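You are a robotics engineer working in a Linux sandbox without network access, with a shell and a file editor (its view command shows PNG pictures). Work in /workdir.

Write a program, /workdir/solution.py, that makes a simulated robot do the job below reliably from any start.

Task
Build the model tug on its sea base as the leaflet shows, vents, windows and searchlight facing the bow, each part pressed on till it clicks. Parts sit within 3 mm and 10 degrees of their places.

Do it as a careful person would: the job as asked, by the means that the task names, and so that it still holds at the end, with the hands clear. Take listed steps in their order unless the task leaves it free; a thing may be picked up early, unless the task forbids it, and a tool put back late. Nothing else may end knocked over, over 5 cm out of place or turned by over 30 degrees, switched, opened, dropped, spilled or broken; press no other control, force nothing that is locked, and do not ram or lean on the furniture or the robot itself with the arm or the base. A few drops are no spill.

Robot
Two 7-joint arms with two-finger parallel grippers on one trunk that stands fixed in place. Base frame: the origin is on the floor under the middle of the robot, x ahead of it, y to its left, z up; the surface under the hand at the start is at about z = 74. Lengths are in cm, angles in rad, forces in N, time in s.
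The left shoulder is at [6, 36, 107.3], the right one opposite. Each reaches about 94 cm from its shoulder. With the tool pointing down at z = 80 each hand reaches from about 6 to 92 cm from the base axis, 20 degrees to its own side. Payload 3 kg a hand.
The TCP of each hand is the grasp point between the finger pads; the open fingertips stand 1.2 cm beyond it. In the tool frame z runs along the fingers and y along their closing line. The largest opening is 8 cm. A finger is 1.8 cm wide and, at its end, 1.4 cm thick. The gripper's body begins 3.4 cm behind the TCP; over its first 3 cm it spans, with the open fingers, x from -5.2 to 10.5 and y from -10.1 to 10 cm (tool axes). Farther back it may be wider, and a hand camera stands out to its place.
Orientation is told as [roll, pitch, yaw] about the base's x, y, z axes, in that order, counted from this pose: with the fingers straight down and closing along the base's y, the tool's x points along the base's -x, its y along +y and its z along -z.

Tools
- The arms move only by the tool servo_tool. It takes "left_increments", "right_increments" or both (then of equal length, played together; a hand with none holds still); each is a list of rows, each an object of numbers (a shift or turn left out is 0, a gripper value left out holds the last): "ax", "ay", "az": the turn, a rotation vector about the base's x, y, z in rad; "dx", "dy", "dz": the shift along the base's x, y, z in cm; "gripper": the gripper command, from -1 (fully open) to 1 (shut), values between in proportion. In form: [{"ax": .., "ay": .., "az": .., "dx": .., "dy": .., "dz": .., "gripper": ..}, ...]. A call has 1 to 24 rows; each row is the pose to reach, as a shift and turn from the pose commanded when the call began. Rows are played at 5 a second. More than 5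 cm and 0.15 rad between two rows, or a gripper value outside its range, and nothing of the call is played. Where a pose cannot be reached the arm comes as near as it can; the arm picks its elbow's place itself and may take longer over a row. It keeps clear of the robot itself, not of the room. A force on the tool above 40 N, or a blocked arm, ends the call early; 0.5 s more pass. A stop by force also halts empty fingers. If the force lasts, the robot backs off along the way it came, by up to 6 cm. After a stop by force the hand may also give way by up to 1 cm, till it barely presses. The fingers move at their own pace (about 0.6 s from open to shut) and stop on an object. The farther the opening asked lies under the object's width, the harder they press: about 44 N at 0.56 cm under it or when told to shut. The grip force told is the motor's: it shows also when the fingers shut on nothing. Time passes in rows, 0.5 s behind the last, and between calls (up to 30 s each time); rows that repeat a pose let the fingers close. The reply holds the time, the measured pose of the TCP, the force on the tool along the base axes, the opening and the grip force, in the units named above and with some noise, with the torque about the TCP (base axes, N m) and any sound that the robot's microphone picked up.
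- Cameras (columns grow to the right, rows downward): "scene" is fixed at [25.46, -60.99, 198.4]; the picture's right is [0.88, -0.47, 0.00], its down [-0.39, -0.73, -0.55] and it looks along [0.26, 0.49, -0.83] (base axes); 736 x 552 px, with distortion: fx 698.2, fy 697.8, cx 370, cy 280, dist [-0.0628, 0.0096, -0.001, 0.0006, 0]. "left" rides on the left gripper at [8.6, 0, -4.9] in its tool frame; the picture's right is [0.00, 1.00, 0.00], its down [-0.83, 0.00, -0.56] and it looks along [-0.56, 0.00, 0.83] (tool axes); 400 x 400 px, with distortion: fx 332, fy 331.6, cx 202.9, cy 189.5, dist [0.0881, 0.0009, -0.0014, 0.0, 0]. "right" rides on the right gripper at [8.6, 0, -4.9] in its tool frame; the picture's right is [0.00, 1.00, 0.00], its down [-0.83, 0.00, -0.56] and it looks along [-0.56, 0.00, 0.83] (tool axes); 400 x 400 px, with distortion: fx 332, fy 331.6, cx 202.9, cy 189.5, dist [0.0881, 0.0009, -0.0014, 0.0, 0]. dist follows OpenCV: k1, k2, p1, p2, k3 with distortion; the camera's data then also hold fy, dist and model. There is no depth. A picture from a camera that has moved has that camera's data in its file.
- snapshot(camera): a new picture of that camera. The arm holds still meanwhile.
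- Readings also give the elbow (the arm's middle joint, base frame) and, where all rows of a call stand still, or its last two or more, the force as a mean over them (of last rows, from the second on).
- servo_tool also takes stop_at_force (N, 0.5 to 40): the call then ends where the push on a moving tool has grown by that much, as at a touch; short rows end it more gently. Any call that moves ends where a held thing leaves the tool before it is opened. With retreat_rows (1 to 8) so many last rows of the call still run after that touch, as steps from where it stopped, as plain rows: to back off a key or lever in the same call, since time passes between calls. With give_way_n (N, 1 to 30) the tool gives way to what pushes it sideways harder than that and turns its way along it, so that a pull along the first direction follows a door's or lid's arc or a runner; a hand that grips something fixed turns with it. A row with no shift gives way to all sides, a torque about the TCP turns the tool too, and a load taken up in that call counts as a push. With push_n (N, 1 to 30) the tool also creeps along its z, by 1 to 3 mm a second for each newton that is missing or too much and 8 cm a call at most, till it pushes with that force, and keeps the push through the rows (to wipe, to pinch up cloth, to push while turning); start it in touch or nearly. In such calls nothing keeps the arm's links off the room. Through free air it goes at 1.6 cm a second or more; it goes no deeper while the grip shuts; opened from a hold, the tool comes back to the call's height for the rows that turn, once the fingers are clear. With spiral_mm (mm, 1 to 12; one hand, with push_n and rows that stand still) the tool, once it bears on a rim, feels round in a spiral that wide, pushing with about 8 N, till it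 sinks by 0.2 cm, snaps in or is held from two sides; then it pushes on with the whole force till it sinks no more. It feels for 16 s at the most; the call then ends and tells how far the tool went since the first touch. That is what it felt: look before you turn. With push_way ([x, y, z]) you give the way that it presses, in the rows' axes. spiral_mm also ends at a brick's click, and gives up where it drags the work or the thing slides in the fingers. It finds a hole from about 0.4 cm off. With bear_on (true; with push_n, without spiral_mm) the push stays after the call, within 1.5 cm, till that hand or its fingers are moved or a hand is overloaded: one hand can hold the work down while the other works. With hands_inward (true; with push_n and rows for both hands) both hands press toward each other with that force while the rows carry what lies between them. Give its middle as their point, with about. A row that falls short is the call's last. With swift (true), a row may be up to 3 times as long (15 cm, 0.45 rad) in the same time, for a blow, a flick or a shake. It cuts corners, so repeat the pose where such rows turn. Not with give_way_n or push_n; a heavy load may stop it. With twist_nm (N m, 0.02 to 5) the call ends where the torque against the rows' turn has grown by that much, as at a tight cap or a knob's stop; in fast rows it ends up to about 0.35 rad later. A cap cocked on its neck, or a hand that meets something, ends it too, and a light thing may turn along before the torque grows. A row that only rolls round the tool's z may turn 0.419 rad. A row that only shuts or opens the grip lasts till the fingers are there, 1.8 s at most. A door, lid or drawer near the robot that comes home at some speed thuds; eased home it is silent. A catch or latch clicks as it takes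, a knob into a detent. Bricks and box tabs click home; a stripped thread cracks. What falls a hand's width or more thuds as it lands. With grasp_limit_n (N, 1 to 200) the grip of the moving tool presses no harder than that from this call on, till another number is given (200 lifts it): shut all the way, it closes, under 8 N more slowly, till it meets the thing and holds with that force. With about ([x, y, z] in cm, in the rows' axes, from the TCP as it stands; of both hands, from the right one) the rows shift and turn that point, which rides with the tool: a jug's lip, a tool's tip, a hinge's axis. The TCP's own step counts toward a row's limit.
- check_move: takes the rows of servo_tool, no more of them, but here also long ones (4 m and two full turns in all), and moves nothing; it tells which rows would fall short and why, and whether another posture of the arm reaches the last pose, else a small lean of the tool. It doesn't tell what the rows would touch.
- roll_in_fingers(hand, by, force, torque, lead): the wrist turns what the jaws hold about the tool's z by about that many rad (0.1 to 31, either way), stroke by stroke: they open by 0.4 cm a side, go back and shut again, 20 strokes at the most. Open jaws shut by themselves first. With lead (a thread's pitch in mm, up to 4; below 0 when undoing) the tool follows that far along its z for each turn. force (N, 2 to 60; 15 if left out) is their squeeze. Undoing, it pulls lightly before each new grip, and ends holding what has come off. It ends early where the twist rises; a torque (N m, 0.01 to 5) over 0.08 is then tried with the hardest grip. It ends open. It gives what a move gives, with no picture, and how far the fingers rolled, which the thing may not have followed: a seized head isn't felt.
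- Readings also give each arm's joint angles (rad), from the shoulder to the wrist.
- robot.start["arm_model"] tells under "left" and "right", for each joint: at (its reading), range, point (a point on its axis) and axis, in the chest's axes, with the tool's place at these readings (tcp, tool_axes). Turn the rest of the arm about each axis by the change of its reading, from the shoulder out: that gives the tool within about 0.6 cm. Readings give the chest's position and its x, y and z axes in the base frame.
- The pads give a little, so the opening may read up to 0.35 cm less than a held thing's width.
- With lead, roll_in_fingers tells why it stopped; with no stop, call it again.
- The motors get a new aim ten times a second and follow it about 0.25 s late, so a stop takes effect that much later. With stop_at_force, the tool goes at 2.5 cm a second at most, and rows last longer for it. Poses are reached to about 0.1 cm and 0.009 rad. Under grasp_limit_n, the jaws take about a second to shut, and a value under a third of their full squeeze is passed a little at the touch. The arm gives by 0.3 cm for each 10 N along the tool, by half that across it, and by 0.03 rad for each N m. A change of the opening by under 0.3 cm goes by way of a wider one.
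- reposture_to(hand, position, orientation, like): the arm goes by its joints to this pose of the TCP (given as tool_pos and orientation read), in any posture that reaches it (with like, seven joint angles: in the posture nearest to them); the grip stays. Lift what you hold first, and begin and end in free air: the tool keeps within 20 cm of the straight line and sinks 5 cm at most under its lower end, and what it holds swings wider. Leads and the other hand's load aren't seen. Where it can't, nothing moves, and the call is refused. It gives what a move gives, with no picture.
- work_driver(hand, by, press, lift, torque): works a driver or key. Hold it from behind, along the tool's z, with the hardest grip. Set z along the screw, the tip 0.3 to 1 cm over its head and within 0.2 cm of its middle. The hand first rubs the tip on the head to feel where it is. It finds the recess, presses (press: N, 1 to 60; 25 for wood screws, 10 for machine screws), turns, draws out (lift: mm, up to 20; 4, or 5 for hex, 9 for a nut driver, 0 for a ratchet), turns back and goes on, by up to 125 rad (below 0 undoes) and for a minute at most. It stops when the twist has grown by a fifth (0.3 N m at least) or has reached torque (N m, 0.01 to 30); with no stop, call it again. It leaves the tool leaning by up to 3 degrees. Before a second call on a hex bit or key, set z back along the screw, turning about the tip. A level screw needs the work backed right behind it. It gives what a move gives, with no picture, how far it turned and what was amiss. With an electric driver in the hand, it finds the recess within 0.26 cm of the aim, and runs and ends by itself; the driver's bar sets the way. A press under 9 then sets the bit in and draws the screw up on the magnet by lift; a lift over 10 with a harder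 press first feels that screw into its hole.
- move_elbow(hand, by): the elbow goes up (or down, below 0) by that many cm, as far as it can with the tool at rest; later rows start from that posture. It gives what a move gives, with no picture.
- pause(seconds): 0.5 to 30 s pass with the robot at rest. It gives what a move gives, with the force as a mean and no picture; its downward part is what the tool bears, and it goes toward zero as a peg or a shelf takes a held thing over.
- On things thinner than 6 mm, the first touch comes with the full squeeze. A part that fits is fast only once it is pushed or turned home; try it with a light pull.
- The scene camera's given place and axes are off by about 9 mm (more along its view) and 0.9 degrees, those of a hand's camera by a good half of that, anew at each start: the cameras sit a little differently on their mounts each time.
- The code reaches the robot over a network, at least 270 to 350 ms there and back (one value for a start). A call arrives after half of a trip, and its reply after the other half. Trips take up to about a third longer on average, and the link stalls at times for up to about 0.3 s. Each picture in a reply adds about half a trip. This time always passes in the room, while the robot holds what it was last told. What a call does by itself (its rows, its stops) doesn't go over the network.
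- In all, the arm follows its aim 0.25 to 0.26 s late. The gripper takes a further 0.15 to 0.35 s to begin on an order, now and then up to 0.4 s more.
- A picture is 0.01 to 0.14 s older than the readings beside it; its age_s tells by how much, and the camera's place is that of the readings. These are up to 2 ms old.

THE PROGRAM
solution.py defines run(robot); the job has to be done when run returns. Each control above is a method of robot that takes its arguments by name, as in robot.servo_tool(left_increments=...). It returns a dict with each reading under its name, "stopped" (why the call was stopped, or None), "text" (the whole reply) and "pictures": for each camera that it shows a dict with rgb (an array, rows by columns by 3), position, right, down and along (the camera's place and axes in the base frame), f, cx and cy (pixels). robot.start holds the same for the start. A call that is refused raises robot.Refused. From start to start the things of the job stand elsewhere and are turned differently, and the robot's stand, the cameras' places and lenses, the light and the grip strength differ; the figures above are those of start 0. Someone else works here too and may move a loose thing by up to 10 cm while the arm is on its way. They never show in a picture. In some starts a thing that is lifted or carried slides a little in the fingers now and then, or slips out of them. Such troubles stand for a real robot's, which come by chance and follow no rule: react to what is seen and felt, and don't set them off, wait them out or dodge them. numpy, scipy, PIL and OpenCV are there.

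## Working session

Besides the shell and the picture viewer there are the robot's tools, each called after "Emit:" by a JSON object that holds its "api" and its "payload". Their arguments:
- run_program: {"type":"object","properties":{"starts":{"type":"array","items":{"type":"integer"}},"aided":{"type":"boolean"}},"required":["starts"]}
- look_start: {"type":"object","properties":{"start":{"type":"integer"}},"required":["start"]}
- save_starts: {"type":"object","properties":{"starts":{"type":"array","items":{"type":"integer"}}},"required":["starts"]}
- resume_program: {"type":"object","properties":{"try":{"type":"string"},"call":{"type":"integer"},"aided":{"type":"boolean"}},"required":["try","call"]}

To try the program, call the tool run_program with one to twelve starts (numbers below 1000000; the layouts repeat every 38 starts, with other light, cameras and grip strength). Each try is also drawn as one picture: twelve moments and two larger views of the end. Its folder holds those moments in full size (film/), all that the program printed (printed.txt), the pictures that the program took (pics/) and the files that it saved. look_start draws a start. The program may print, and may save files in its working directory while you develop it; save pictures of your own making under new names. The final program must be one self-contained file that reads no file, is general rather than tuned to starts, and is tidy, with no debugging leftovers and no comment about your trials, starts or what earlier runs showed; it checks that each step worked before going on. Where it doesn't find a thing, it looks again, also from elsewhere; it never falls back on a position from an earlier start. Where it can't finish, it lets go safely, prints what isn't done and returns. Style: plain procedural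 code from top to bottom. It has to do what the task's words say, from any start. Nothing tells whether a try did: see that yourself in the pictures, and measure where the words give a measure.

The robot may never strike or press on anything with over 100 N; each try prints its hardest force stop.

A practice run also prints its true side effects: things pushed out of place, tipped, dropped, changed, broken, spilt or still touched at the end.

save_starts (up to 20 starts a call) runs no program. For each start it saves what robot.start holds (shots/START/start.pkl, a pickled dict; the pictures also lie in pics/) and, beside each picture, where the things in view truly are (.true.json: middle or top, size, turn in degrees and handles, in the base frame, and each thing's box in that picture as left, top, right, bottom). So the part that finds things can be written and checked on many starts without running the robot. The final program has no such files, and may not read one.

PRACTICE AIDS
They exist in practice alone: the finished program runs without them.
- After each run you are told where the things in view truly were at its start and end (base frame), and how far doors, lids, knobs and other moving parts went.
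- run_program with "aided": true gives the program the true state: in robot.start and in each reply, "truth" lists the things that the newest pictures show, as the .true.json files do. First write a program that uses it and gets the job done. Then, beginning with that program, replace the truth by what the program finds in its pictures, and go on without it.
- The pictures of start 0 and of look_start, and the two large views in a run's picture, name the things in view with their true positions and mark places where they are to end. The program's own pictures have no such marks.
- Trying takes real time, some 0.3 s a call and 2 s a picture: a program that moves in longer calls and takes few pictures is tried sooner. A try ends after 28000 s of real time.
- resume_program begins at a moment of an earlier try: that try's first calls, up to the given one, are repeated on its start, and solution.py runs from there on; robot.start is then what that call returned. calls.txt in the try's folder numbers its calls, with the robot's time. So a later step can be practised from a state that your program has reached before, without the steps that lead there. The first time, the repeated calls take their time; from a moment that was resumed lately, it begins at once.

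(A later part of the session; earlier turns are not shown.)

```bash
cd /workdir && cat src/a_head.py src/b_parts.py src/c_arm.py
```

```text
"""Builds the model steam tug on its sea base, in the leaflet's order."""
from itertools import product
from operator import itemgetter

import cv2
import numpy as np
from scipy.spatial import ConvexHull, cKDTree
from scipy.spatial.transform import Rotation

# Lengths are in cm, angles in rad, forces in N. A pose is a 4 x 4 matrix.
TABLE_Z = 74.0
UP = np.array([0.0, 0.0, 1.0])
TOOL_DOWN = np.diag([-1.0, 1.0, -1.0])
first, second = itemgetter(0), itemgetter(1)


# ---------------------------------------------------------------- poses

def pose_of(position=(0, 0, 0), rotation=np.eye(3)):
    pose = np.eye(4)
    pose[:3, :3], pose[:3, 3] = rotation, position
    return pose


def turn(vector):
    return cv2.Rodrigues(np.asarray(vector, float))[0]


def turn_vector(rotation):
    return Rotation.from_matrix(rotation[:3, :3]).as_rotvec()


def upright(x, y, z, yaw):
    return pose_of((x, y, z), turn(UP * yaw))


def yaw_of(pose):
    return np.arctan2(pose[1, 0], pose[0, 0])


def tilt_of(pose):
    return np.arccos(np.clip(pose[2, 2], -1, 1))


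def wrap(angle):
    return (angle + np.pi) % (2 * np.pi) - np.pi


def inverse(pose):
    return pose_of(-pose[:3, :3].T @ pose[:3, 3], pose[:3, :3].T)


def carry(pose, points):
    return np.asarray(points) @ pose[:3, :3].T + pose[:3, 3]


def shifted(pose, shift):
    return pose_of(pose[:3, 3] + shift, pose[:3, :3])


def unit(vectors):
    return vectors / (np.linalg.norm(vectors, axis=-1, keepdims=True) + 1e-12)


# ---------------------------------------------------------------- shapes

def block(x0, x1, y0, y1, z0, z1):
    return np.array([(x, y, z) for x in (x0, x1) for y in (y0, y1) for z in (z0, z1)], float)


def lathe(profile, axis=2, centre=(0, 0, 0), sides=20):
    """A round body from (place along the axis, radius) pairs."""
    angles = (np.arange(sides) + 0.5) * 2 * np.pi / sides
    rings = [np.c_[r * np.cos(angles), r * np.sin(angles), np.full(sides, h)] for h, r in profile]
    return np.roll(np.vstack(rings), axis + 1, axis=1) + centre


def loft(outline, levels):
    """A body from half an outline and (height, length scale, width scale) levels."""
    ring = np.vstack([outline, np.array(outline) * (1, -1)])
    return np.vstack([np.c_[ring * (sx, sy), np.full(len(ring), z)] for z, sx, sy in levels])


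def peg(x, y, z, length, width, height, bevel=0.13, slope=0.25):
    body = block(-length / 2, length / 2, -width / 2, width / 2, 0, height - slope)
    top = block(bevel - length / 2, length / 2 - bevel, bevel - width / 2, width / 2 - bevel, height, height)
    return np.vstack([body, top[::2]]) + (x, y, z)


def make_model(solids):
    """Faces and edges of a thing made of convex solids, each given as (corner points, colour)."""
    planes, starts, colours, edges, corners, volumes = [], [], [], [], [], []
    for points, colour in solids:
        hull = ConvexHull(points)
        alike = np.abs(hull.equations[:, None] - hull.equations[None]).max(2) < 1e-4
        kept, face = np.unique(alike.argmax(1), return_inverse=True)
        face = face + len(planes)
        for i, neighbours in enumerate(hull.neighbors):
            for k, j in enumerate(neighbours):
                if face[i] < face[j]:
                    edges.append([*(np.delete(hull.simplices[i], k) + len(corners)), face[i], face[j]])
        starts.append(len(planes))
        planes.extend(hull.equations[kept])
        colours.extend([colour] * len(kept))
        corners.extend(points)
        volumes.append(hull.volume)
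    corners = np.array(corners)
    low, high = corners.min(0), corners.max(0)
    return dict(planes=np.array(planes), first=np.array(starts), last=np.r_[starts[1:], len(planes)],
                colours=np.array(colours, float), edges=np.array(edges), corners=corners,
                bounds=np.array([[p.min(0), p.max(0)] for p, _ in solids]),
                balance=np.average([p.mean(0) for p, _ in solids], axis=0, weights=volumes),
                middle=(low + high) / 2, radius=np.linalg.norm(high - low) / 2, low=low, high=high)


TIPPINGS = [np.array([np.eye(3)] + [turn(step * turn(UP * k * np.pi / 45)[:, 0]) for k in range(90)])
            for step in (0.08, 0.02, 0.003)]


def set_down(model, rotation):
    """The pose in which a thing so turned touches z = 0, with its weight over the origin."""
    return pose_of((*-rotation[:2] @ model["balance"], -(model["corners"] @ rotation[2]).min()), rotation)


def tipped_to_rest(model, rotation):
    """How a thing ends up turned when it is set down so turned: it tips while its weight can sink."""
    arms = model["corners"] - model["balance"]
    for tippings in TIPPINGS:
        while best := (tippings[:, 2] @ rotation @ arms.T).min(1).round(6).argmax():
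            rotation = tippings[best] @ rotation
    return rotation


def cast(model, pose, origin, rays):
    """How far each ray runs till it meets the model, and the face that it meets (-1: none)."""
    start, way = carry(inverse(pose), origin), rays @ pose[:3, :3]
    way = np.where(np.abs(way) < 1e-9, 1e-9, way)
    depth, face = np.full(len(rays), np.inf), np.full(len(rays), -1)
    offset = model["middle"] - start
    near = np.flatnonzero(offset @ offset - (way @ offset) ** 2 < model["radius"] ** 2)
    if len(near) == 0:
        return depth, face
    crossings = (model["bounds"] - start).transpose(1, 2, 0)[..., None] / way[near].T.copy()[:, None]
    in_box = np.minimum(*crossings).max(0) <= np.maximum(*crossings).min(0)
    for k in np.flatnonzero(in_box.any(1)):
        chosen = near[in_box[k]]
        planes = model["planes"][model["first"][k]:model["last"][k]]
        slope = planes[:, :3] @ way[chosen].T
        slope[np.abs(slope) < 1e-9] = 1e-9
        reach = -(planes[:, :3] @ start + planes[:, 3])[:, None] / slope
        entries = np.where(slope < 0, reach, -np.inf)
        enter, leave = entries.max(0), np.where(slope > 0, reach, np.inf).min(0)
        hit = (enter < leave) & (enter > 0) & (enter < depth[chosen])
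        depth[chosen[hit]] = enter[hit]
        face[chosen[hit]] = entries[:, hit].argmax(0) + model["first"][k]
    return depth, face


def in_sight(model, pose, eye, points):
    """Which of some points the model does not hide from an eye."""
    ways = np.reshape(points, (-1, 3)) - eye
    return cast(model, pose, eye, unit(ways))[0] > np.linalg.norm(ways, axis=1)


# ---------------------------------------------------------------- the kit
# A part's origin is the middle of its underside and its x points to the bow. Colours are multiples of the table's.

WHITE, GREY, BLACK = (2.0, 1.9, 1.7), (1.6, 1.52, 1.38), (0.35, 0.35, 0.35)
BRASS, WOOD, DARK_WOOD = (1.8, 1.48, 0.82), (1.1, 0.72, 0.5), (0.45, 0.37, 0.33)
RED, YELLOW, GREEN = (1.6, 0.55, 0.48), (2.0, 1.52, 0.5), (0.42, 0.72, 0.5)
PINE, GLASS, SEA = (1.3, 0.92, 0.6), (1.5, 1.65, 1.65), (0.7, 1.15, 1.25)
UNKNOWN = (np.nan, np.nan, np.nan)

SEA_OUTLINE = [(-15.86, 3.7), (-15.42, 5.15), (-14.3, 6.19), (-12.94, 6.65), (11.08, 6.65), (12.73, 6.36),
               (14.63, 5.09), (15.61, 3.26), (15.84, 1.67)]
HULL_OUTLINE = [(-12.95, 0), (-12.5, 0.8), (-11.7, 1.45), (-10, 2.1), (-8, 2.5), (-5, 2.72), (0, 2.78), (3, 2.7),
                (5.5, 2.5), (8, 2.03), (10.5, 1.17), (12.95, 0)]
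BOAT_OUTLINE = [(-1.73, 0), (-1.2, 0.47), (-0.6, 0.75), (0, 0.8), (0.6, 0.75), (1.2, 0.47), (1.73, 0)]

SOLIDS = {
    "base": [(loft(SEA_OUTLINE, [(0, 1.038, 1.086), (1.73, 1.038, 1.086)]), DARK_WOOD),
             (loft(SEA_OUTLINE, [(1.73, 1, 1), (2.4, 1, 1)]), SEA),
             (block(-3.5, 3.5, -7.3, -7, 0.34, 1.5), BRASS),
             (peg(-5, 1.2, 2.4, 4.0, 1.38, 0.9), GREY), (peg(5.5, 1.2, 2.4, 1.16, 1.38, 0.9), GREY),
             (peg(9.2, -4.3, 2.4, 0.78, 0.78, 0.7), GREY)],
    "hull": [(loft(HULL_OUTLINE, [(0, 0.95, 0.92), (0.74, 0.962, 0.94)]), (0.75, 0.32, 0.28)),
             (loft(HULL_OUTLINE, [(0.74, 0.962, 0.94), (2.5, 0.992, 0.987)]), GREEN),
             (loft(HULL_OUTLINE, [(2.5, 0.992, 0.987), (2.9, 0.998, 0.997)]), GREY),
             (loft(HULL_OUTLINE, [(2.9, 0.998, 0.997), (3.0, 1, 1)]), GREEN),
             (loft(HULL_OUTLINE, [(2.9, 0.97, 0.9), (3.01, 0.97, 0.9)]), (1.15, 0.95, 0.72)),
             (peg(-9.8, 0, 3, 0.84, 1.26, 0.5), GREY), (peg(-3.5, 0, 3, 2.85, 1.25, 0.7), GREY),
             (peg(4.2, 0, 3, 1.03, 1.25, 0.7), GREY), (peg(9.1, 0, 3, 0.62, 0.62, 0.9), GREY)],
    "deckhouse": [(block(-6.85, 6.85, -1.77, 1.77, 0, 2.2), WHITE), (block(4, 5, -1.79, 1.79, 0.12, 1.86), WOOD),
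                  *[(lathe([(-1.79, 0.33), (1.79, 0.33)], 1, (x, 0, 1.25), 10), BLACK) for x in (-5.2, -3, -0.8, 1.4)],
                  (peg(-5.1, 0, 2.2, 1.18, 0.43, 0.55), GREY), (peg(1, 0, 2.2, 0.89, 0.89, 0.87), GREY),
                  *[(peg(-2.2, y, 2.2, 0.39, 0.39, 0.68), GREY) for y in (-1.05, 1.05)],
                  (peg(4.7, 0, 2.2, 1.37, 0.98, 0.57), GREY)],
    "vent": [(lathe([(0, 0.69), (0.18, 0.69)]), WHITE), (lathe([(0.18, 0.56), (3.09, 0.56)]), WHITE),
             (lathe([(-0.66, 0.19), (-0.4, 0.55), (0, 0.71), (0.66, 0.75)], 0, (0, 0, 3.09)), WHITE),
             (lathe([(0.56, 0.63), (0.68, 0.63)], 0, (0, 0, 3.09)), RED)],
    "lifeboat": [(loft(BOAT_OUTLINE, [(0, 0.82, 0.86), (1.29, 1, 1)]), (1.9, 1.0, 0.5)),
                 *[(block(x - 0.07, x + 0.07, -0.75, 0.75, 1.25, 1.33), WHITE) for x in (-0.6, 0.6)]],
    "smokestack": [(lathe([(0, 1.24), (0.3, 1.24)]), YELLOW), (lathe([(0.3, 1.1), (4.6, 1.1)]), YELLOW),
                   (lathe([(3.58, 1.12), (4.09, 1.12)]), RED), (lathe([(4.6, 1.13), (5.83, 1.13)]), BLACK)],
    "wheelhouse": [(block(-1.57, 1.57, -1.67, 1.67, 0, 2.6), WOOD),
                   (block(0.1, 1.3, -1.69, 1.69, 1.29, 2.3), GLASS),
                   *[(block(1.4, 1.59, y - 0.4, y + 0.4, 1.29, 2.3), GLASS) for y in (-1.05, 0, 1.05)],
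                   (peg(0, 0, 2.6, 1.18, 0.77, 0.52), GREY)],
    "roof": [(block(-1.9, 1.9, -1.96, 1.96, 0, 0.92), (1.18, 1.18, 1.14)),
             (lathe([(0.92, 0.15), (1.76, 0.15)], 2, (0.8, 0, 0), 8), BRASS),
             (lathe([(0.31, 0.49), (1.28, 0.49)], 0, (0, 0, 1.76)), BRASS),
             (lathe([(1.28, 0.38), (1.33, 0.38)], 0, (0, 0, 1.76)), WHITE)],
    "mast": [(block(-0.73, 0.73, -0.73, 0.73, 0, 1.73), PINE), (lathe([(1.73, 0.36), (9.19, 0.23)], sides=12), PINE),
             (lathe([(9.19, 0.29), (9.7, 0.29)], sides=12), BRASS),
             (lathe([(-1.71, 0.155), (1.71, 0.155)], 1, (0, 0, 7.38), 8), PINE)],
    "winch": [(block(-0.99, 0.99, -1.28, 1.28, 0, 0.74), BLACK),
              *[(block(-0.78, 0.78, y * 1.07, y * 1.29, 0.74, 2.05), BLACK) for y in (-1, 1)],
              (lathe([(-1.07, 0.59), (1.07, 0.59)], 1, (0, 0, 1.42)), BRASS)],
    "buoy": [(lathe([(0, 1.15), (1.2, 1.15)]), RED), (lathe([(1.2, 0.8), (3.19, 0.27)]), RED),
             (lathe([(3.19, 0.39), (3.77, 0.39)], sides=12), WHITE)],
    "leaflet": [(block(0, 21, -21.8, 21.8, 0, 4), (0.7, 0.5, 0.36)),
                (np.array([(x, y, z) for x, z in ((0.5, 4.4), (0.6, 4), (19.7, 4), (19.7, 30.6)) for y in (-21, 21)]),
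                 GREY)],
}
MODELS = {kind: make_model(solids) for kind, solids in SOLIDS.items()}

# The leaflet's steps: the part's name, its kind and its seat in the sea base's frame.
STEPS = [("hull", "hull", (0, 1.2, 2.4)),
         ("deckhouse", "deckhouse", (0, 1.2, 5.4)),
         ("port vent", "vent", (-2.2, 2.25, 7.6)),
         ("starboard vent", "vent", (-2.2, 0.15, 7.6)),
         ("lifeboat", "lifeboat", (-5.1, 1.2, 7.6)),
         ("smokestack", "smokestack", (1, 1.2, 7.6)),
         ("wheelhouse", "wheelhouse", (5, 1.2, 7.6)),
         ("roof", "roof", (5, 1.2, 10.2)),
         ("mast", "mast", (9.1, 1.2, 5.4)),
         ("winch", "winch", (-9.8, 1.2, 5.4)),
         ("buoy", "buoy", (9.2, -4.3, 2.4))]
# How many turns of a part fit its peg alike. The round ones have a square socket underneath.
SYMMETRY = {"lifeboat": 2, "mast": 2, "winch": 2, "smokestack": 4, "buoy": 4}
ROUND = ("smokestack", "buoy")
LONG = ("hull", "deckhouse")
SLENDER = ("vent", "smokestack", "mast")  # these line up with the pads, so the closing line has to be level
# The quarter turns after which a part looks nearly the same.
LOOKALIKES = {"hull": (0, 2), "deckhouse": (0, 2), "vent": (0, 1, 2, 3), "wheelhouse": (0, 1, 2, 3),
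              "roof": (0, 1, 2, 3), "mast": (0, 1), "winch": (0, 1)}
# Ways to hold a standing part: the fingers' closing line (degrees from the bow), the TCP's x and z, the part's width
# there, and how much less the grip is liked.
ALL_ROUND = range(0, 180, 15)
GRIPS = {"hull": [(90, 0, 2.3, 5.6, 0), (90, 2.5, 2.3, 5.5, 1), (90, -3, 2.3, 5.5, 1)],
         "deckhouse": [(90, x, 1.6, 3.55, 0.4 * abs(x)) for x in (0, -2, 2, -4, 4)],
         "vent": [(angle, 0, 2.05, 1.2, 1.5 * (angle % 90 > 0)) for angle in ALL_ROUND],
         "lifeboat": [(90, 0, 1.45, 1.55, 0), (0, 0, 1.45, 3.4, 2)],
         "smokestack": [(angle, 0, 5.1, 2.25, 0) for angle in ALL_ROUND],
         "wheelhouse": [(90, 0, 2.0, 3.35, 0), (0, 0, 2.0, 3.15, 1)],
         "roof": [(90, 0, 1.35, 3.92, 0), (0, 0, 1.35, 3.8, 1)],
         "mast": [(0, 0, 7.9, 0.5, 0), *[(angle, 0, 9.0, 0.5, 2) for angle in range(0, 180, 30)]],
         "winch": [(90, 0, 1.6, 2.57, 0), (0, 0, 1.5, 1.9, 1.5)],
         "buoy": [(angle, 0, 1.35, 2.3, 0) for angle in ALL_ROUND]}
# Where fingertips can press on a seated part: x, z and the fingers' opening.
TOUCHES = {"hull": [(0.8, 3, 0), (-12.1, 3, 0), (-5.6, 3, 4.1)],
           "deckhouse": [(-0.7, 2.2, 0), (-5.1, 2.2, 2.2), (-5.8, 2.2, 2.2)],
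           "vent": [(0.1, 3.8, 0), (-0.3, 3.8, 0)], "lifeboat": [(0, 1.33, 0)], "smokestack": [(0, 5.83, 0)],
           "wheelhouse": [(0, 3.12, 0)], "roof": [(0, 0.92, 1.8)], "mast": [(0, 9.7, 0)], "winch": [(0, 2.05, 0)],
           "buoy": [(0, 3.77, 0)]}
# With its roof on, the wheelhouse is pinched from both sides instead.
PINCH = [(0, 0.5, 5.0)]
# Where a part that has fallen over is held (x and z), and how tall the peg under each part is.
LYING_GRIPS = {"hull": (0, 1.5), "deckhouse": (-0.6, 1.1), "vent": (0, 3.1), "lifeboat": (0, 0.7),
               "smokestack": (0, 4.3), "wheelhouse": (0, 1.8), "roof": (0, 0.5), "mast": (0, 4.6),
               "winch": (0, 1.3), "buoy": (0, 0.8)}
PEG_HEIGHTS = {"hull": 0.9, "deckhouse": 0.7, "vent": 0.68, "lifeboat": 0.55, "smokestack": 0.87, "wheelhouse": 0.57,
               "roof": 0.52, "mast": 0.9, "winch": 0.5, "buoy": 0.7}
# Small joints click under a light push; a harder one levers the joints below them open.
PUSH = {"hull": 10, "deckhouse": 6, "roof": 2}
LIGHT_PUSH = 3
CARRIERS = ("hull", "deckhouse", "wheelhouse")


def stances_of(kind):
    """The poses in which a part can rest on a table, the standing one first."""
    model, count = MODELS[kind], 24 if kind in ROUND else SYMMETRY.get(kind, 1)
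    if "stances" not in model:
        model["stances"] = [np.eye(4)]
        for rotation in Rotation.random(200, random_state=0).as_matrix():
            rotation = tipped_to_rest(model, rotation)
            ups = np.array([turn(UP * 2 * np.pi * k / count) @ rotation[2] for k in range(count)])
            if max((ups @ stance[2, :3]).max() for stance in model["stances"]) < np.cos(0.5):
                model["stances"].append(set_down(model, rotation))
    return model["stances"]


# ---------------------------------------------------------------- the arms

HANDS = ("left", "right")
SIDE = {"left": 1, "right": -1}
OTHER = {"left": "right", "right": "left"}
ARM_LENGTH, WRIST_BACK, WRIST_OFFSET = 71.9, 20.7, 8.8
# The forearm's end as boxes round the wrist, with x toward the shoulder and z along the tool.
FOREARM_BOXES = np.array([[(0, -13, -5), (12, 13, 5)], [(0, -7, -5.5), (14.5, 7, 5.5)]])
ROW_SHIFT, ROW_TURN = 4.5, 0.135

rig = {}     # the robot, its last readings, the hand cameras' mounts and the sounds heard


def tool_at(position, yaw, lean=(0, 0, 0)):
    """A tool pose: fingers down, turned by yaw, then leant by a turn about the room's axes."""
    return pose_of(position, turn(lean) @ turn(UP * yaw) @ TOOL_DOWN)


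def tool_pose(hand):
    return rig["pose"][hand]


def opening(hand):
    return rig["reading"][f"{hand}_gripper_width"]


def note(reply):
    """Keeps a reply's readings and sounds."""
    rig["reading"].update({key: value for key, value in reply.items() if key.startswith(HANDS)})
    for hand in HANDS:
        rotation = Rotation.from_euler("xyz", rig["reading"][f"{hand}_orientation"]).as_matrix()
        rig["pose"][hand] = pose_of(rig["reading"][f"{hand}_tool_pos"], rotation @ TOOL_DOWN)
    for line in reply["text"].splitlines():
        if line.startswith("heard"):
            rig["heard"] += [word.strip(",.") for word in line.split()[1:]]
    return reply


def shoulder(hand):
    return np.add(rig["start"]["chest position"], rig["start"]["arm_model"][hand]["point"][1])


def wrist_window(hand, position):
    """The middle and half width of the tool yaws that the last joint allows at a place."""
    arm = rig["start"]["arm_model"][hand]
    way = position - shoulder(hand)
    low, high = arm["range"][6]
    return np.arctan2(way[1], way[0]) + np.sign(arm["axis"][6][2]) * (low + high) / 2, (high - low) / 2


def coordinates(hand, pose):
    """A tool pose as position, yaw (counted the way that the wrist has to turn) and lean."""
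    rotation = pose[:3, :3] @ TOOL_DOWN
    middle, _ = wrist_window(hand, pose[:3, 3])
    yaw = np.arctan2(rotation[1, 0] - rotation[0, 1], rotation[0, 0] + rotation[1, 1])
    return np.r_[pose[:3, 3], middle + wrap(yaw - middle), turn_vector(rotation @ turn(-UP * yaw))]


def reach_to_spare(hand, pose):
    """How far (cm) a tool pose lies inside the arm's reach; a wrist near its stop counts as well."""
    along = pose[:3, 2]
    way = pose[:3, 3] - WRIST_BACK * along - shoulder(hand)
    stretch = np.hypot(way @ along, np.linalg.norm(way - (way @ along) * along) - WRIST_OFFSET)
    middle, half = wrist_window(hand, pose[:3, 3])
    return min(ARM_LENGTH - stretch, 10 * (half - 0.25 - abs(coordinates(hand, pose)[3] - middle)),
               SIDE[hand] * pose[1, 3] + 26)


def path_through(hand, poses, pace=1.0):
    """The poses of the rows that lead through the given ones, gently at both ends."""
    points = np.array([coordinates(hand, pose) for pose in poses])
    steps = np.diff(points, axis=0)
    lengths = np.maximum(np.linalg.norm(steps[:, :3], axis=1) / ROW_SHIFT,
                         (np.abs(steps[:, 3]) + np.linalg.norm(steps[:, 4:], axis=1)) / ROW_TURN)
    marks = np.r_[0, np.cumsum(lengths + 1e-6)]
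    speeds = np.r_[0.5, np.ones(max(0, int(np.ceil(marks[-1] / pace - 1.15)))), 0.5, 0.15]
    places = np.cumsum(speeds) / speeds.sum() * marks[-1]
    rows = np.array([np.interp(places, marks, column) for column in points.T]).T
    return [tool_at(row[:3], row[3], row[4:]) for row in rows]


def rows_from(origin, poses, width=None):
    names = ("dx", "dy", "dz", "ax", "ay", "az")
    grip = {} if width is None else {"gripper": float(np.clip(1 - width / 4, -1, 1))}
    return [dict(zip(names, map(float, np.r_[pose[:3, 3] - origin[:3, 3],
                                             turn_vector(pose[:3, :3] @ origin[:3, :3].T)])), **grip) for pose in poses]


def servo(hand, rows, **options):
    return note(rig["robot"].servo_tool(**{f"{hand}_increments": rows}, **options))


def move(hand, *poses, width=None, pace=1.0, **options):
    """Moves the tool through the poses and lets it settle. Tells whether it got there."""
    origin = tool_pose(hand)
    path = path_through(hand, [origin, *poses], pace) + [poses[-1]] * 2
    for done in range(0, len(path), 24):
        stretch = path[done:done + 24]
        if servo(hand, rows_from(origin, stretch, width), **options)["stopped"]:
            return False
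        origin = stretch[-1]
    return np.linalg.norm(tool_pose(hand)[:3, 3] - origin[:3, 3]) < 1


def set_opening(hand, width, **options):
    servo(hand, rows_from(np.eye(4), [np.eye(4)] * 2, width), **options)


def hand_boxes(width):
    """The fingers, the gripper's body, its camera and the wrist, as (low, high) corners in the tool frame."""
    fingers = [((-x, side * width / 2, z0), (x, side * (width / 2 + thick), z1)) for side in (-1, 1)
               for x, thick, z0, z1 in ((0.9, 1.45, -0.3, 1.2), (1.0, 2.0, -1.6, -0.3), (1.05, 2.7, -3.4, -1.6))]
    body = [((-2.0, -10.2, -6), (2.0, 10.2, -3.4)), ((-3.2, -10.4, -12), (3.2, 10.4, -6)),
            ((-5.4, -2.2, -9), (0, 2.2, -4.45)), ((0, -0.8, -9), (8, 0.8, -6.2)),
            ((6.6, -1.8, -8), (10.5, 1.8, -3.4)), ((-6, -6, -28), (6, 6, -10))]
    return np.sort(np.array(fingers + body, float), axis=1)
```

```bash
cd /workdir && cat src/d_see.py src/e_fit.py src/f_room.py | cut -c1-130 | head -460
```

```text
# ---------------------------------------------------------------- the hand cameras

def camera_frame(picture):
    u, _, vt = np.linalg.svd(np.array([picture["right"], picture["down"], picture["along"]], float).T)
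    return pose_of(picture["position"], u @ vt)


def view_of(hand, picture):
    frame = camera_frame(picture)
    lens = np.array([[picture["f"], 0, picture["cx"]], [0, picture["fy"], picture["cy"]], [0, 0, 1]], float)
    return dict(hand=hand, rgb=np.asarray(picture["rgb"])[..., :3], frame=frame, lens=lens, width=opening(hand),
                dist=np.array(picture["dist"], float), tool=frame @ inverse(rig["mount"][hand]))


def take_view(hand):
    return view_of(hand, note(rig["robot"].snapshot(camera=hand))["pictures"][hand])


def camera_of(view):
    return view["frame"] @ rig["trim"][view["hand"]]


def project(view, points):
    """The pixels of points in the room; what lies far off the camera's axis lands outside the picture."""
    local = carry(inverse(camera_of(view)), points)
    x, y = (np.clip(local[..., i] / np.maximum(local[..., 2], 0.01), -1, 1) for i in (0, 1))
    k1, k2, p1, p2, k3 = view["dist"]
    r = x * x + y * y
    gain = 1 + r * (k1 + r * (k2 + r * k3))
    bent = np.stack([x * gain + 2 * p1 * x * y + p2 * (r + 2 * x * x),
                     y * gain + 2 * p2 * x * y + p1 * (r + 2 * y * y)], -1)
    return bent * view["lens"].diagonal()[:2] + view["lens"][:2, 2]


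def rays_through(view, pixels):
    flat = cv2.undistortPoints(np.reshape(pixels, (-1, 1, 2)).astype(float), view["lens"], view["dist"])[:, 0]
    return unit(np.c_[flat, np.ones(len(flat))] @ camera_of(view)[:3, :3].T)


def on_plane(view, pixels, z):
    origin, rays = camera_of(view)[:3, 3], rays_through(view, pixels)
    return origin + rays * ((z - origin[2]) / np.minimum(rays[:, 2], -0.01))[:, None]


def inside(view, pixels, border=0):
    return ((pixels >= border) & (pixels <= np.array(view["rgb"].shape[1::-1]) - 1 - border)).all(-1)


def aimed_at(hand, target, distance, yaw, pitch=0.0):
    """The tool pose that puts a point in the middle of the hand's picture; pitch makes the view steeper."""
    pose = tool_at((0, 0, 0), yaw, turn(UP * yaw) @ (0, pitch, 0))
    return shifted(pose, target - carry(pose @ rig["mount"][hand], (0, 0, distance)))


# ---------------------------------------------------------------- fitting shapes to pictures
# A scene is a list of (model, pose) that stand on the table.

def fingers_in(view):
    """The camera's own fingers as a scene, a little larger than they are."""
    solids = [(block(*(box + [[-0.1], [0.1]]).T.ravel()), UNKNOWN) for box in hand_boxes(view["width"])[:6]]
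    if "fingers" not in view:
        view["fingers"] = [(make_model(solids), view["tool"])]
    return view["fingers"]


def render(scene, origin, rays):
    """The depth and the colour that each ray meets."""
    nearest, colours = np.full(len(rays), np.inf), np.ones((len(rays), 3))
    for model, pose in scene:
        depth, face = cast(model, pose, origin, rays)
        hit = depth < nearest
        nearest[hit] = depth[hit]
        colours[hit] = lit(model["colours"][face[hit]], model["planes"][face[hit], :3] @ pose[2, :3])
    return nearest, colours


def lit(colours, upward):
    """Colours as they show on faces that look up by so much: the light comes from above and leaves a sheen."""
    return colours * (0.5 + 0.45 * upward.clip(-0.6, 1))[..., None] + 0.3 * upward.clip(0, 1)[..., None] ** 3


def visible_edges(model, pose, view, others, spacing=4):
    """Points on the model's edges that show in a view: in its frame, their pixels, normals and colour steps."""
    origin = camera_of(view)[:3, 3]
    eye, edges, planes = carry(inverse(pose), origin), model["edges"], model["planes"]
    facing = (planes[:, :3] @ eye + planes[:, 3] > 0)[edges[:, 2:]]
    sharp = (planes[edges[:, 2], :3] * planes[edges[:, 3], :3]).sum(1) < 0.8
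    edges = edges[facing.any(1) & (sharp | ~facing.all(1))]
    a, b = model["corners"][edges[:, 0]], model["corners"][edges[:, 1]]
    lengths = view["lens"][0, 0] * np.linalg.norm(unit(b - eye) - unit(a - eye), axis=1) + 1e-9
    ends = np.cumsum(lengths)
    spacing = np.clip(ends[-1] / 150, 1.5, spacing)
    places = np.arange(spacing / 2, ends[-1], spacing)
    k = np.searchsorted(ends, places)
    local = b[k] + (a[k] - b[k]) * ((ends[k] - places) / lengths[k])[:, None]
    pixels = project(view, carry(pose, local))
    along = unit(project(view, carry(pose, local + 0.01 * unit(b[k] - a[k]))) - pixels)
    shown = inside(view, pixels, 4)
    local, pixels, normals = local[shown], pixels[shown], along[shown, ::-1] * (-1, 1)
    if len(local) == 0:
        return local, pixels, normals, local
    ways = carry(pose, local) - origin
    rays = np.vstack([unit(ways), rays_through(view, pixels + normals), rays_through(view, pixels - normals)])
    depth, colours = render([(model, pose), *others, *fingers_in(view)], origin, rays)
    steps = np.subtract(*colours.reshape(3, -1, 3)[1:])
    shown = (depth[:len(ways)] > np.linalg.norm(ways, axis=1) - 0.05) & (np.linalg.norm(steps, axis=1) > 0.25)
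    return local[shown], pixels[shown], normals[shown], unit(steps[shown])


def find_edges(view, pixels, normals, steps, reach):
    """How far along its normal each pixel's colour step truly lies, and how clear it is (0 to 1)."""
    offsets = np.arange(-reach - 1, reach + 1.01, 0.5)
    image, profile = view["rgb"].astype(np.float32), 0
    for aside in (-1, 0, 1):
        spots = (pixels + aside * normals[:, ::-1] * (1, -1))[:, None] + offsets[:, None] * normals[:, None]
        profile = profile + cv2.remap(image, spots.astype(np.float32), None, cv2.INTER_CUBIC,
                                      borderMode=cv2.BORDER_REPLICATE) / 3
    slope = ((profile[:, 2:] - profile[:, :-2]) * steps[:, None]).sum(2)
    if view.get("either_way"):
        slope = np.abs(slope)
    before, here, after, offsets = slope[:, :-2], slope[:, 1:-1], slope[:, 2:], offsets[2:-2]
    scores = np.where((here >= after) & (here > before), here * np.exp(-0.8 * (offsets / reach) ** 2), 0)
    best = np.arange(len(scores)), scores.argmax(1)
    bend = np.minimum(before - 2 * here + after, -1e-6)[best]
    clear = np.clip(scores[best] / 12, 0, 1) * (scores[best] > 3)
    return offsets[best[1]] + np.clip(0.25 * (before - after)[best] / bend, -0.5, 0.5), clear


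def nudge(values):
    return pose_of(values[:3], turn(values[3:]))


# How far a pose may be off, along and about three axes.
ON_TABLE = (3, 3, 1e-4, 1e-5, 1e-5, 0.5)
ANYHOW = (1, 1, 0.4, 0.15, 0.15, 0.3)
# How far (pixels) edges are sought in each round of a fit, for things that look large and small.
WIDE, NARROW = (20, 12, 8, 4, 2), (8, 4, 2)


def fit_pose(model, pose, views, others=(), reaches=(6, 3, 2), doubt=ON_TABLE, axes=np.eye(3), trimmed=()):
    """Moves a pose till the model's edges lie on those in the views, and with it the trimmed hands' cameras.
    doubt tells how far it may be off along and about the axes. Gives the pose and the share of edges that fit."""
    pivot = pose_of(carry(pose, model["middle"]), axes)
    scale = np.r_[doubt, [1, 1, 1, 0.015, 0.015, 0.015] * len(trimmed)]
    trims, values = dict(rig["trim"]), np.zeros(len(scale))

    def apply(values):
        changes = (values * scale).reshape(-1, 6)
        rig["trim"].update({hand: trims[hand] @ nudge(change) for hand, change in zip(trimmed, changes[1:])})
        return pivot @ nudge(changes[0]) @ inverse(pivot) @ pose

    def misses(values, found):
        moved = apply(values)
        return np.concatenate([((project(view, carry(moved, local)) - goal) * normals).sum(1)
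                               for view, local, goal, normals, _ in found])

    for reach in reaches:
        found = []
        for view in views:
            local, pixels, normals, steps = visible_edges(model, apply(values), view, others)
            if len(local):
                offsets, clear = find_edges(view, pixels, normals, steps, reach)
                found.append((view, local, pixels + offsets[:, None] * normals, normals, clear))
        if not found:
            return pose, 0.0
        clear, miss = np.concatenate([entry[4] for entry in found]), misses(values, found)
        slopes = np.array([(misses(values + step, found) - miss) / 1e-3 for step in 1e-3 * np.eye(len(scale))]).T
        step, left = np.zeros(len(scale)), miss
        for softness in (reach / 2, reach / 3, reach / 4, reach / 4):
            weighted = slopes.T * (0.2 * clear / (1 + (left / softness) ** 2))
            step = -np.linalg.solve(weighted @ slopes + np.eye(len(scale)), weighted @ miss + values)
            left = miss + slopes @ step
        values = values + step
    return apply(values), float(np.mean((np.abs(left) < 1.3) & (clear > 0)))


# ---------------------------------------------------------------- what stands on the table

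TONES = np.float32([[1 / 3, 1, 0], [1 / 3, -1, 1], [1 / 3, 0, -1]])


def read_table(view):
    """Adds a view's tones (brightness and two hues, all as logs against the table's) and its bare table."""
    logs = np.log(cv2.GaussianBlur(view["rgb"].astype(np.float32), (0, 0), 0.8) + 6)
    tones = logs @ TONES
    soft = cv2.GaussianBlur(logs, (0, 0), 1.0)
    smooth = np.hypot(cv2.Sobel(soft, -1, 1, 0), cv2.Sobel(soft, -1, 0, 1)).max(2) / 8 < 0.028
    rows, columns = smooth.shape
    pixels = np.mgrid[0:rows:4, 0:columns:4][::-1].reshape(2, -1).T
    own = render(fingers_in(view), camera_of(view)[:3, 3], rays_through(view, pixels))[0] < np.inf
    view["hidden"] = cv2.resize(cv2.dilate(own.reshape(rows // 4, -1).astype(np.uint8), np.ones((5, 5))),
                                (columns, rows)) > 0
    grey = smooth & ~view["hidden"] & (np.abs(tones[..., 1:] + 0.08).max(2) < 0.2)
    spots = on_plane(view, pixels, TABLE_Z)
    usual = grey[::4, ::4].ravel() & (np.abs(spots[:, :2] - (62, 0)) < (26, 34)).all(1)
    if usual.sum() > 150:
        rig["table"][view["hand"]] = np.median(tones[::4, ::4].reshape(-1, 3)[usual], axis=0)
    view["tones"] = tones = tones - rig["table"].get(view["hand"], np.median(tones[grey], axis=0))
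    like = grey & (np.abs(tones[..., 1:]).max(2) < 0.09) & (np.abs(tones[..., 0] - 0.1) < 0.9)
    _, patches, stats, _ = cv2.connectedComponentsWithStats(cv2.erode(like.astype(np.uint8), np.ones((3, 3))))
    large = stats[:, cv2.CC_STAT_AREA] > (8 * view["lens"][0, 0] / (camera_of(view)[2, 3] - TABLE_Z)) ** 2
    view["bare"] = large[patches] & (patches > 0)
    return view


CELL = 0.3
TABLE_FRONT = 40  # nearer than this the robot's own shade and body get into the pictures
GRID = np.moveaxis(np.mgrid[34:104:CELL, -58:58:CELL], 0, -1)


def sample(view, key, points):
    """A view's map at the pixels of some points, and which of them the view shows."""
    pixels = project(view, points)
    shown = inside(view, pixels, 1)
    columns, rows = np.moveaxis(np.where(shown[..., None], pixels + 0.5, 0).astype(int), -1, 0)
    return view[key][rows, columns], shown & ~view["hidden"][rows, columns]


def at_height(places, z):
    return np.concatenate([places, np.full((*places.shape[:-1], 1), z)], -1)


def guess_base(views, closing=1.5):
    """The sea base's rough pose, bow either way, from where the views see blue at the sea's height.
    Gaps in the blue are closed up to the given width."""
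    blue, seen = np.zeros((2, *GRID.shape[:2]))
    for view in views:
        tones, shown = sample(view, "tones", at_height(GRID, TABLE_Z + 2.4))
        blue, seen = blue + (shown & (tones[..., 1] < -0.1)), seen + shown
    sea = cv2.blur((blue > 0.5 * np.maximum(seen, 2)).astype(np.float32), (5, 5)) > 0.5
    sea = cv2.morphologyEx(sea.astype(np.uint8), cv2.MORPH_CLOSE, np.ones((int(closing / CELL),) * 2))
    count, patches, stats, _ = cv2.connectedComponentsWithStats(sea)
    if count < 2 or stats[1:, cv2.CC_STAT_AREA].max() * CELL ** 2 < 200:
        return None
    places = GRID[patches == 1 + stats[1:, cv2.CC_STAT_AREA].argmax()]
    way = np.linalg.eigh(np.cov(places.T))[1][:, 1]
    return upright(*places.mean(0), TABLE_Z, np.arctan2(way[1], way[0]))


def carve(views, points):
    """Which points no view looks through to the bare table, and how many views show each."""
    free, seen = np.zeros(points.shape[:-1], bool), np.zeros(points.shape[:-1], int)
    for view in views:
        bare, shown = sample(view, "bare", points)
        free, seen = free | (bare & shown), seen + shown
    return ~free & (seen > 0), seen


def covered(scene, places, margin):
    """Which places on the table lie under the things of a scene."""
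    under = np.zeros(places.shape[:-1], bool)
    for model, pose in scene:
        sides = ConvexHull(carry(pose, model["corners"])[:, :2]).equations
        near = np.linalg.norm(places - carry(pose, model["middle"])[:2], axis=-1) < model["radius"] + margin
        under[near] |= (places[near] @ sides[:, :2].T + sides[:, 2]).max(1) < margin
    return under


def skin_of(model, count):
    """Points spread over a model's outside, and the faces that they lie on."""
    chance, points, faces = np.random.default_rng(0), [], []
    for way in unit(block(-1, 1, -1, 1, -0.8, 0.8)):
        origin = model["middle"] + 5 * model["radius"] * way
        rays = unit(chance.uniform(model["low"], model["high"], (count, 3)) - origin)
        depth, face = cast(model, np.eye(4), origin, rays)
        points.extend(origin + rays[face >= 0] * depth[face >= 0, None])
        faces.extend(face[face >= 0])
    chosen = chance.permutation(len(points))[:count]
    return np.array(points)[chosen], np.array(faces)[chosen]


def alike(tones, colours):
    """How well tones in a picture match expected colours, from 0 to 1."""
    expected = np.log(colours + 0.02) @ TONES
    spread = np.maximum((0.42, 0.17, 0.2), np.abs(expected) * (0, 0.4, 0.3))
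    return np.exp(-0.5 * (((tones - expected) / spread) ** 2).sum(-1))


def likeness(model, pose, views, others):
    """How well the views show a thing in its colours at a pose, with bare table round it; from 0 to 1."""
    inner, outer = [0.0], [0.5]
    for view in views:
        outline = project(view, carry(pose, model["corners"]))
        low, high = outline.min(0) - 8, outline.max(0) + 8
        pixels = np.mgrid[low[0]:high[0]:44j, low[1]:high[1]:44j].reshape(2, -1).T.round().astype(int)
        pixels = pixels[inside(view, pixels)]
        pixels = pixels[~view["hidden"][pixels[:, 1], pixels[:, 0]]]
        if len(pixels):
            origin, rays = camera_of(view)[:3, 3], rays_through(view, pixels)
            (depth, colours), behind = render([(model, pose)], origin, rays), render(others, origin, rays)[0]
            tones = view["tones"][pixels[:, 1], pixels[:, 0]]
            match = alike(tones, colours)
            inner.extend(match[depth < behind])
            outer.extend(np.abs(tones[np.isinf(depth) & np.isinf(behind), 1:]).max(1) < 0.1)
    return np.mean(inner) * (0.5 + 0.5 * np.mean(outer))


def views_of(model, pose, views, boat):
    """The views that show a thing past the boat, the nearest first."""
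    middle = carry(pose, model["middle"])
    showing = [view for view in views
               if sample(view, "bare", middle)[1] and in_sight(*boat, camera_of(view)[:3, 3], middle + 0.5 * UP)[0]]
    return sorted(showing, key=lambda view: np.linalg.norm(camera_of(view)[:3, 3] - middle))


def colour_scores(model, stance, yaws, places, views, boat):
    """How well the views show the model's colours, for each yaw and each place. Pixels may come with weights."""
    points, faces = skin_of(model, 110)
    normals = model["planes"][faces, :3] @ stance[:3, :3].T
    points, colours = carry(stance, points), lit(model["colours"][faces], normals[:, 2])
    scores, counts = np.zeros((2, len(yaws), len(places)))
    for view in views:
        eye = camera_of(view)[:3, 3]
        shown = np.flatnonzero(sample(view, "bare", places)[1] & in_sight(*boat, eye, places + UP))
        for i, yaw in enumerate(yaws if len(shown) else ()):
            facing = unit(eye - places[shown]) @ turn(UP * yaw) @ normals.T > 0.25
            kept = facing.any(0)
            tones, seen = sample(view, "tones", places[shown, None] + points[kept] @ turn(UP * yaw).T)
            seen &= facing[:, kept]
            scores[i, shown] += (alike(tones[..., :3], colours[kept]) * tones[..., 3:].prod(-1) * seen).sum(1)
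            counts[i, shown] += seen.sum(1)
    return scores / (counts + 25)


def rough_poses(model, stance, places, weights, views, boat, count, apart):
    """Up to so many (score, pose) in a stance, at the places where the model's colours show best. Two of them differ
    by a distance or a turn, as apart gives them."""
    corners, found = carry(stance, model["corners"]), []
    yaws = np.arange(0, 2 * np.pi, min(1.6 / np.ptp(corners[corners[:, 2] < 4, :2], axis=0).max(), 0.8))
    kept = np.argsort(-colour_scores(model, stance, yaws[::4], places, views, boat).max(0) * weights)[:120]
    places = places[kept]
    scores = colour_scores(model, stance, yaws, places, views, boat) * weights[kept]
    while len(found) < count and scores.max(initial=0) > 0.08:
        i, k = np.unravel_index(scores.argmax(), scores.shape)
        found.append((scores[i, k], upright(*places[k], yaws[i]) @ stance))
        scores[np.outer(np.abs(wrap(yaws - yaws[i])) < apart[1],
                        np.linalg.norm(places - places[k], axis=1) < apart[0])] = 0
    return found


def swung(model, pose, yaw, shift=(0, 0)):
    """A thing's pose once it is turned about its middle and shifted along the table."""
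    middle = carry(pose, model["middle"])
    return upright(*middle + (*shift, 0), yaw) @ shifted(pose, -middle)


# A poor fit is tried again from these turns and shifts.
JOLTS = [(0.4, (0.4, 0.4)), (0.4, (-0.4, -0.4)), (-0.4, (0.4, -0.4)), (-0.4, (-0.4, 0.4))]


def best_fits(kind, poses, views, others, anyhow=False):
    """Fits a part from some rough poses: (certainty, pose), the best first."""
    found = sorted((settle(kind, pose, views, others, anyhow) for pose in poses), key=first)
    for certainty, pose in found[-2:]:
        if 0.08 < certainty < 0.35:
            found += [settle(kind, swung(MODELS[kind], pose, *jolt), views, others, anyhow) for jolt in JOLTS]
    return sorted(found, key=first, reverse=True)


def search_standing(kind, views, others):
    """Where the views show a part that stands by itself on the table. The first of the other things is the boat."""
    model = MODELS[kind]
    taken = carve(views, at_height(GRID, TABLE_Z + 0.6))[0] & ~covered(others, GRID, 0.8)
    size = np.ptp(model["corners"][model["corners"][:, 2] < 4], axis=0)
    radius = int((np.hypot(*size[:2]) / 2 + 1.8) / CELL)
    ring = cv2.circle(np.zeros((2 * radius + 1, 2 * radius + 1)), (radius, radius), radius, 1)
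    alone = 1 - cv2.filter2D(taken.astype(float), -1, ring / ring.sum())
    depth = cv2.distanceTransform(taken.astype(np.uint8), cv2.DIST_L2, 3) * CELL
    likely = (depth > 0.3 * min(*size[:2], model["high"][2])) & (alone > 0.55)
    if size[:2].min() > 3:
        likely[::2], likely[:, ::2] = False, False
    found = rough_poses(model, np.eye(4), at_height(GRID[likely], TABLE_Z), alone[likely], views, others[0], 4, (2, 4))
    return best_fits(kind, [pose for _, pose in found], views, others)


def weighted(view, scene):
    """A view in which each pixel's tones come with a weight: the less like the known scene, the more it counts."""
    rows, columns = view["bare"].shape
    pixels = np.mgrid[0:rows:2, 0:columns:2][::-1].reshape(2, -1).T
    colours = render(scene, camera_of(view)[:3, 3], rays_through(view, pixels + 0.5))[1]
    known = alike(cv2.resize(view["tones"], None, fx=0.5, fy=0.5), colours.reshape(rows // 2, -1, 3))
    return dict(view, tones=np.dstack([view["tones"], cv2.resize(1 - 0.75 * known, (columns, rows))]))


def search_fallen(kind, views, others, region, foreign, hints):
    """Where in a region of the grid the views show a part, however it lies on the table or the boat. Among foreign
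    things it is sought only standing. The hinted poses are tried too."""
    model, boat, found = MODELS[kind], others[0], []
    places, foreign, eye = at_height(GRID[region], TABLE_Z), foreign[region], boat[1][:3, 3] + 1e4 * UP
    places[:, 2] = np.maximum(TABLE_Z, eye[2] - cast(*boat, eye, unit(places - eye))[0])
    shades = np.vstack([lit(np.unique(model["colours"], axis=0), np.array(upward)) for upward in (0, 0.6, 1)])
    marked, presence, count = [weighted(view, others) for view in views], 0, 0
    for view in marked:
        tones, shown = sample(view, "tones", places + 0.6 * UP)
        eye = camera_of(view)[:3, 3]
        shown &= in_sight(*boat, eye, places + 0.6 * UP) & (np.linalg.norm(places - eye, axis=1) < 55)
        presence, count = presence + shown * tones[:, 3] * alike(tones[:, None, :3], shades).max(1), count + shown
    presence *= (count > 1) * (1 - 0.3 * foreign) / (count + 0.5)
    likely = np.argsort(-presence)[:int(400 * model["radius"])][::1 + int(model["radius"] / 3)]
    for stance in stances_of(kind):
        kept = likely[(presence[likely] > 0.1) & ~(foreign[likely] & (tilt_of(stance) > 0))]
        found += rough_poses(model, stance, places[kept], np.ones(len(kept)), marked, boat, 8, (1.0, 0.7))
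    for k, (score, pose) in enumerate(sorted(found, key=first, reverse=True)[:30]):
        pose, share = fit_pose(model, pose, views_of(model, pose, views, boat)[:3], others, (10, 5, 2))
        found[k] = (score * share, pose)
    return best_fits(kind, [pose for _, pose in sorted(found[:30], key=first)[-4:]] + hints, views, others, True)


def find_leaflet(views, others):
    """The pose of the leaflet's stand: a wide block at the back, with bare table before and beside it."""
    taken, seen = carve(views, at_height(GRID, TABLE_Z + 0.6))
    ahead, aside = np.mgrid[-40:41, -84:85] * CELL
    block_part = (ahead > -0.8) & (np.abs(aside) < 22.8)
    border = (ahead > -3) & ~block_part
    evidence = np.where((seen > 0) & ~covered(others, GRID, 0.8), 2.0 * taken - 1, 0)
    scores = cv2.filter2D(evidence, -1, block_part / block_part.sum() - border / border.sum(),
                          borderType=cv2.BORDER_CONSTANT)
    if scores.max() < 1:
        return None
    x, y = GRID.reshape(-1, 2)[scores.argmax()]
    views = [view for view in views if sample(view, "bare", np.array([x, y, TABLE_Z + 4]))[1]]
    # Things that stand close before it look like a part of its block, so its front may lie farther back.
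    fits = [fit_pose(MODELS["leaflet"], upright(x + back, y, TABLE_Z, 0), views, others, (6, 3, 2))
            for back in np.arange(-0.5, 10, 0.8)]
    return max(fits, key=second)[0]


def other_things(views, known):
    """Points that fill whatever else may stand on the table."""
    taken = carve(views, at_height(GRID, TABLE_Z + 0.6))[0] & (GRID[..., 0] > TABLE_FRONT)
    taken = cv2.morphologyEx(taken.astype(np.uint8), cv2.MORPH_OPEN, np.ones((3, 3))) > 0
    places = GRID[::3, ::3][taken[::3, ::3] & ~covered(known, GRID[::3, ::3], 2.5)]
    columns = np.stack([at_height(places, TABLE_Z + z) for z in np.arange(2.5, 21, 1.2)])
    filled, seen = carve(views, columns)
    return columns[np.logical_and.accumulate(filled | (seen == 0))]


def settle(kind, pose, views, others, anyhow=False):
    """Fits a loose part to the views, trying it turned as well, and if asked also tilted: (certainty, pose)."""
    model, fits = MODELS[kind], []
    views = views_of(model, pose, views, others[0])[:5]
    large = kind in LONG or any(np.linalg.norm((camera_of(view) - pose)[:3, 3]) < 28 for view in views)
    for quarter in LOOKALIKES.get(kind, (0,)) if tilt_of(pose) < 0.45 else (0, 2):
        fitted, share = fit_pose(model, swung(model, pose, quarter * np.pi / 2), views, others,
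                                 WIDE if large else NARROW)
        fits.append((share * likeness(model, fitted, views, others), fitted))
    if anyhow:
        fitted, share = fit_pose(model, max(fits, key=first)[1], views, others, (8, 5, 3, 2), ANYHOW)
        fitted = shifted(fitted, UP * max(0, TABLE_Z - carry(fitted, model["corners"])[:, 2].min()))
        fits.append((0.82 * share * likeness(model, fitted, views, others), fitted))
    return max(fits, key=first)
```

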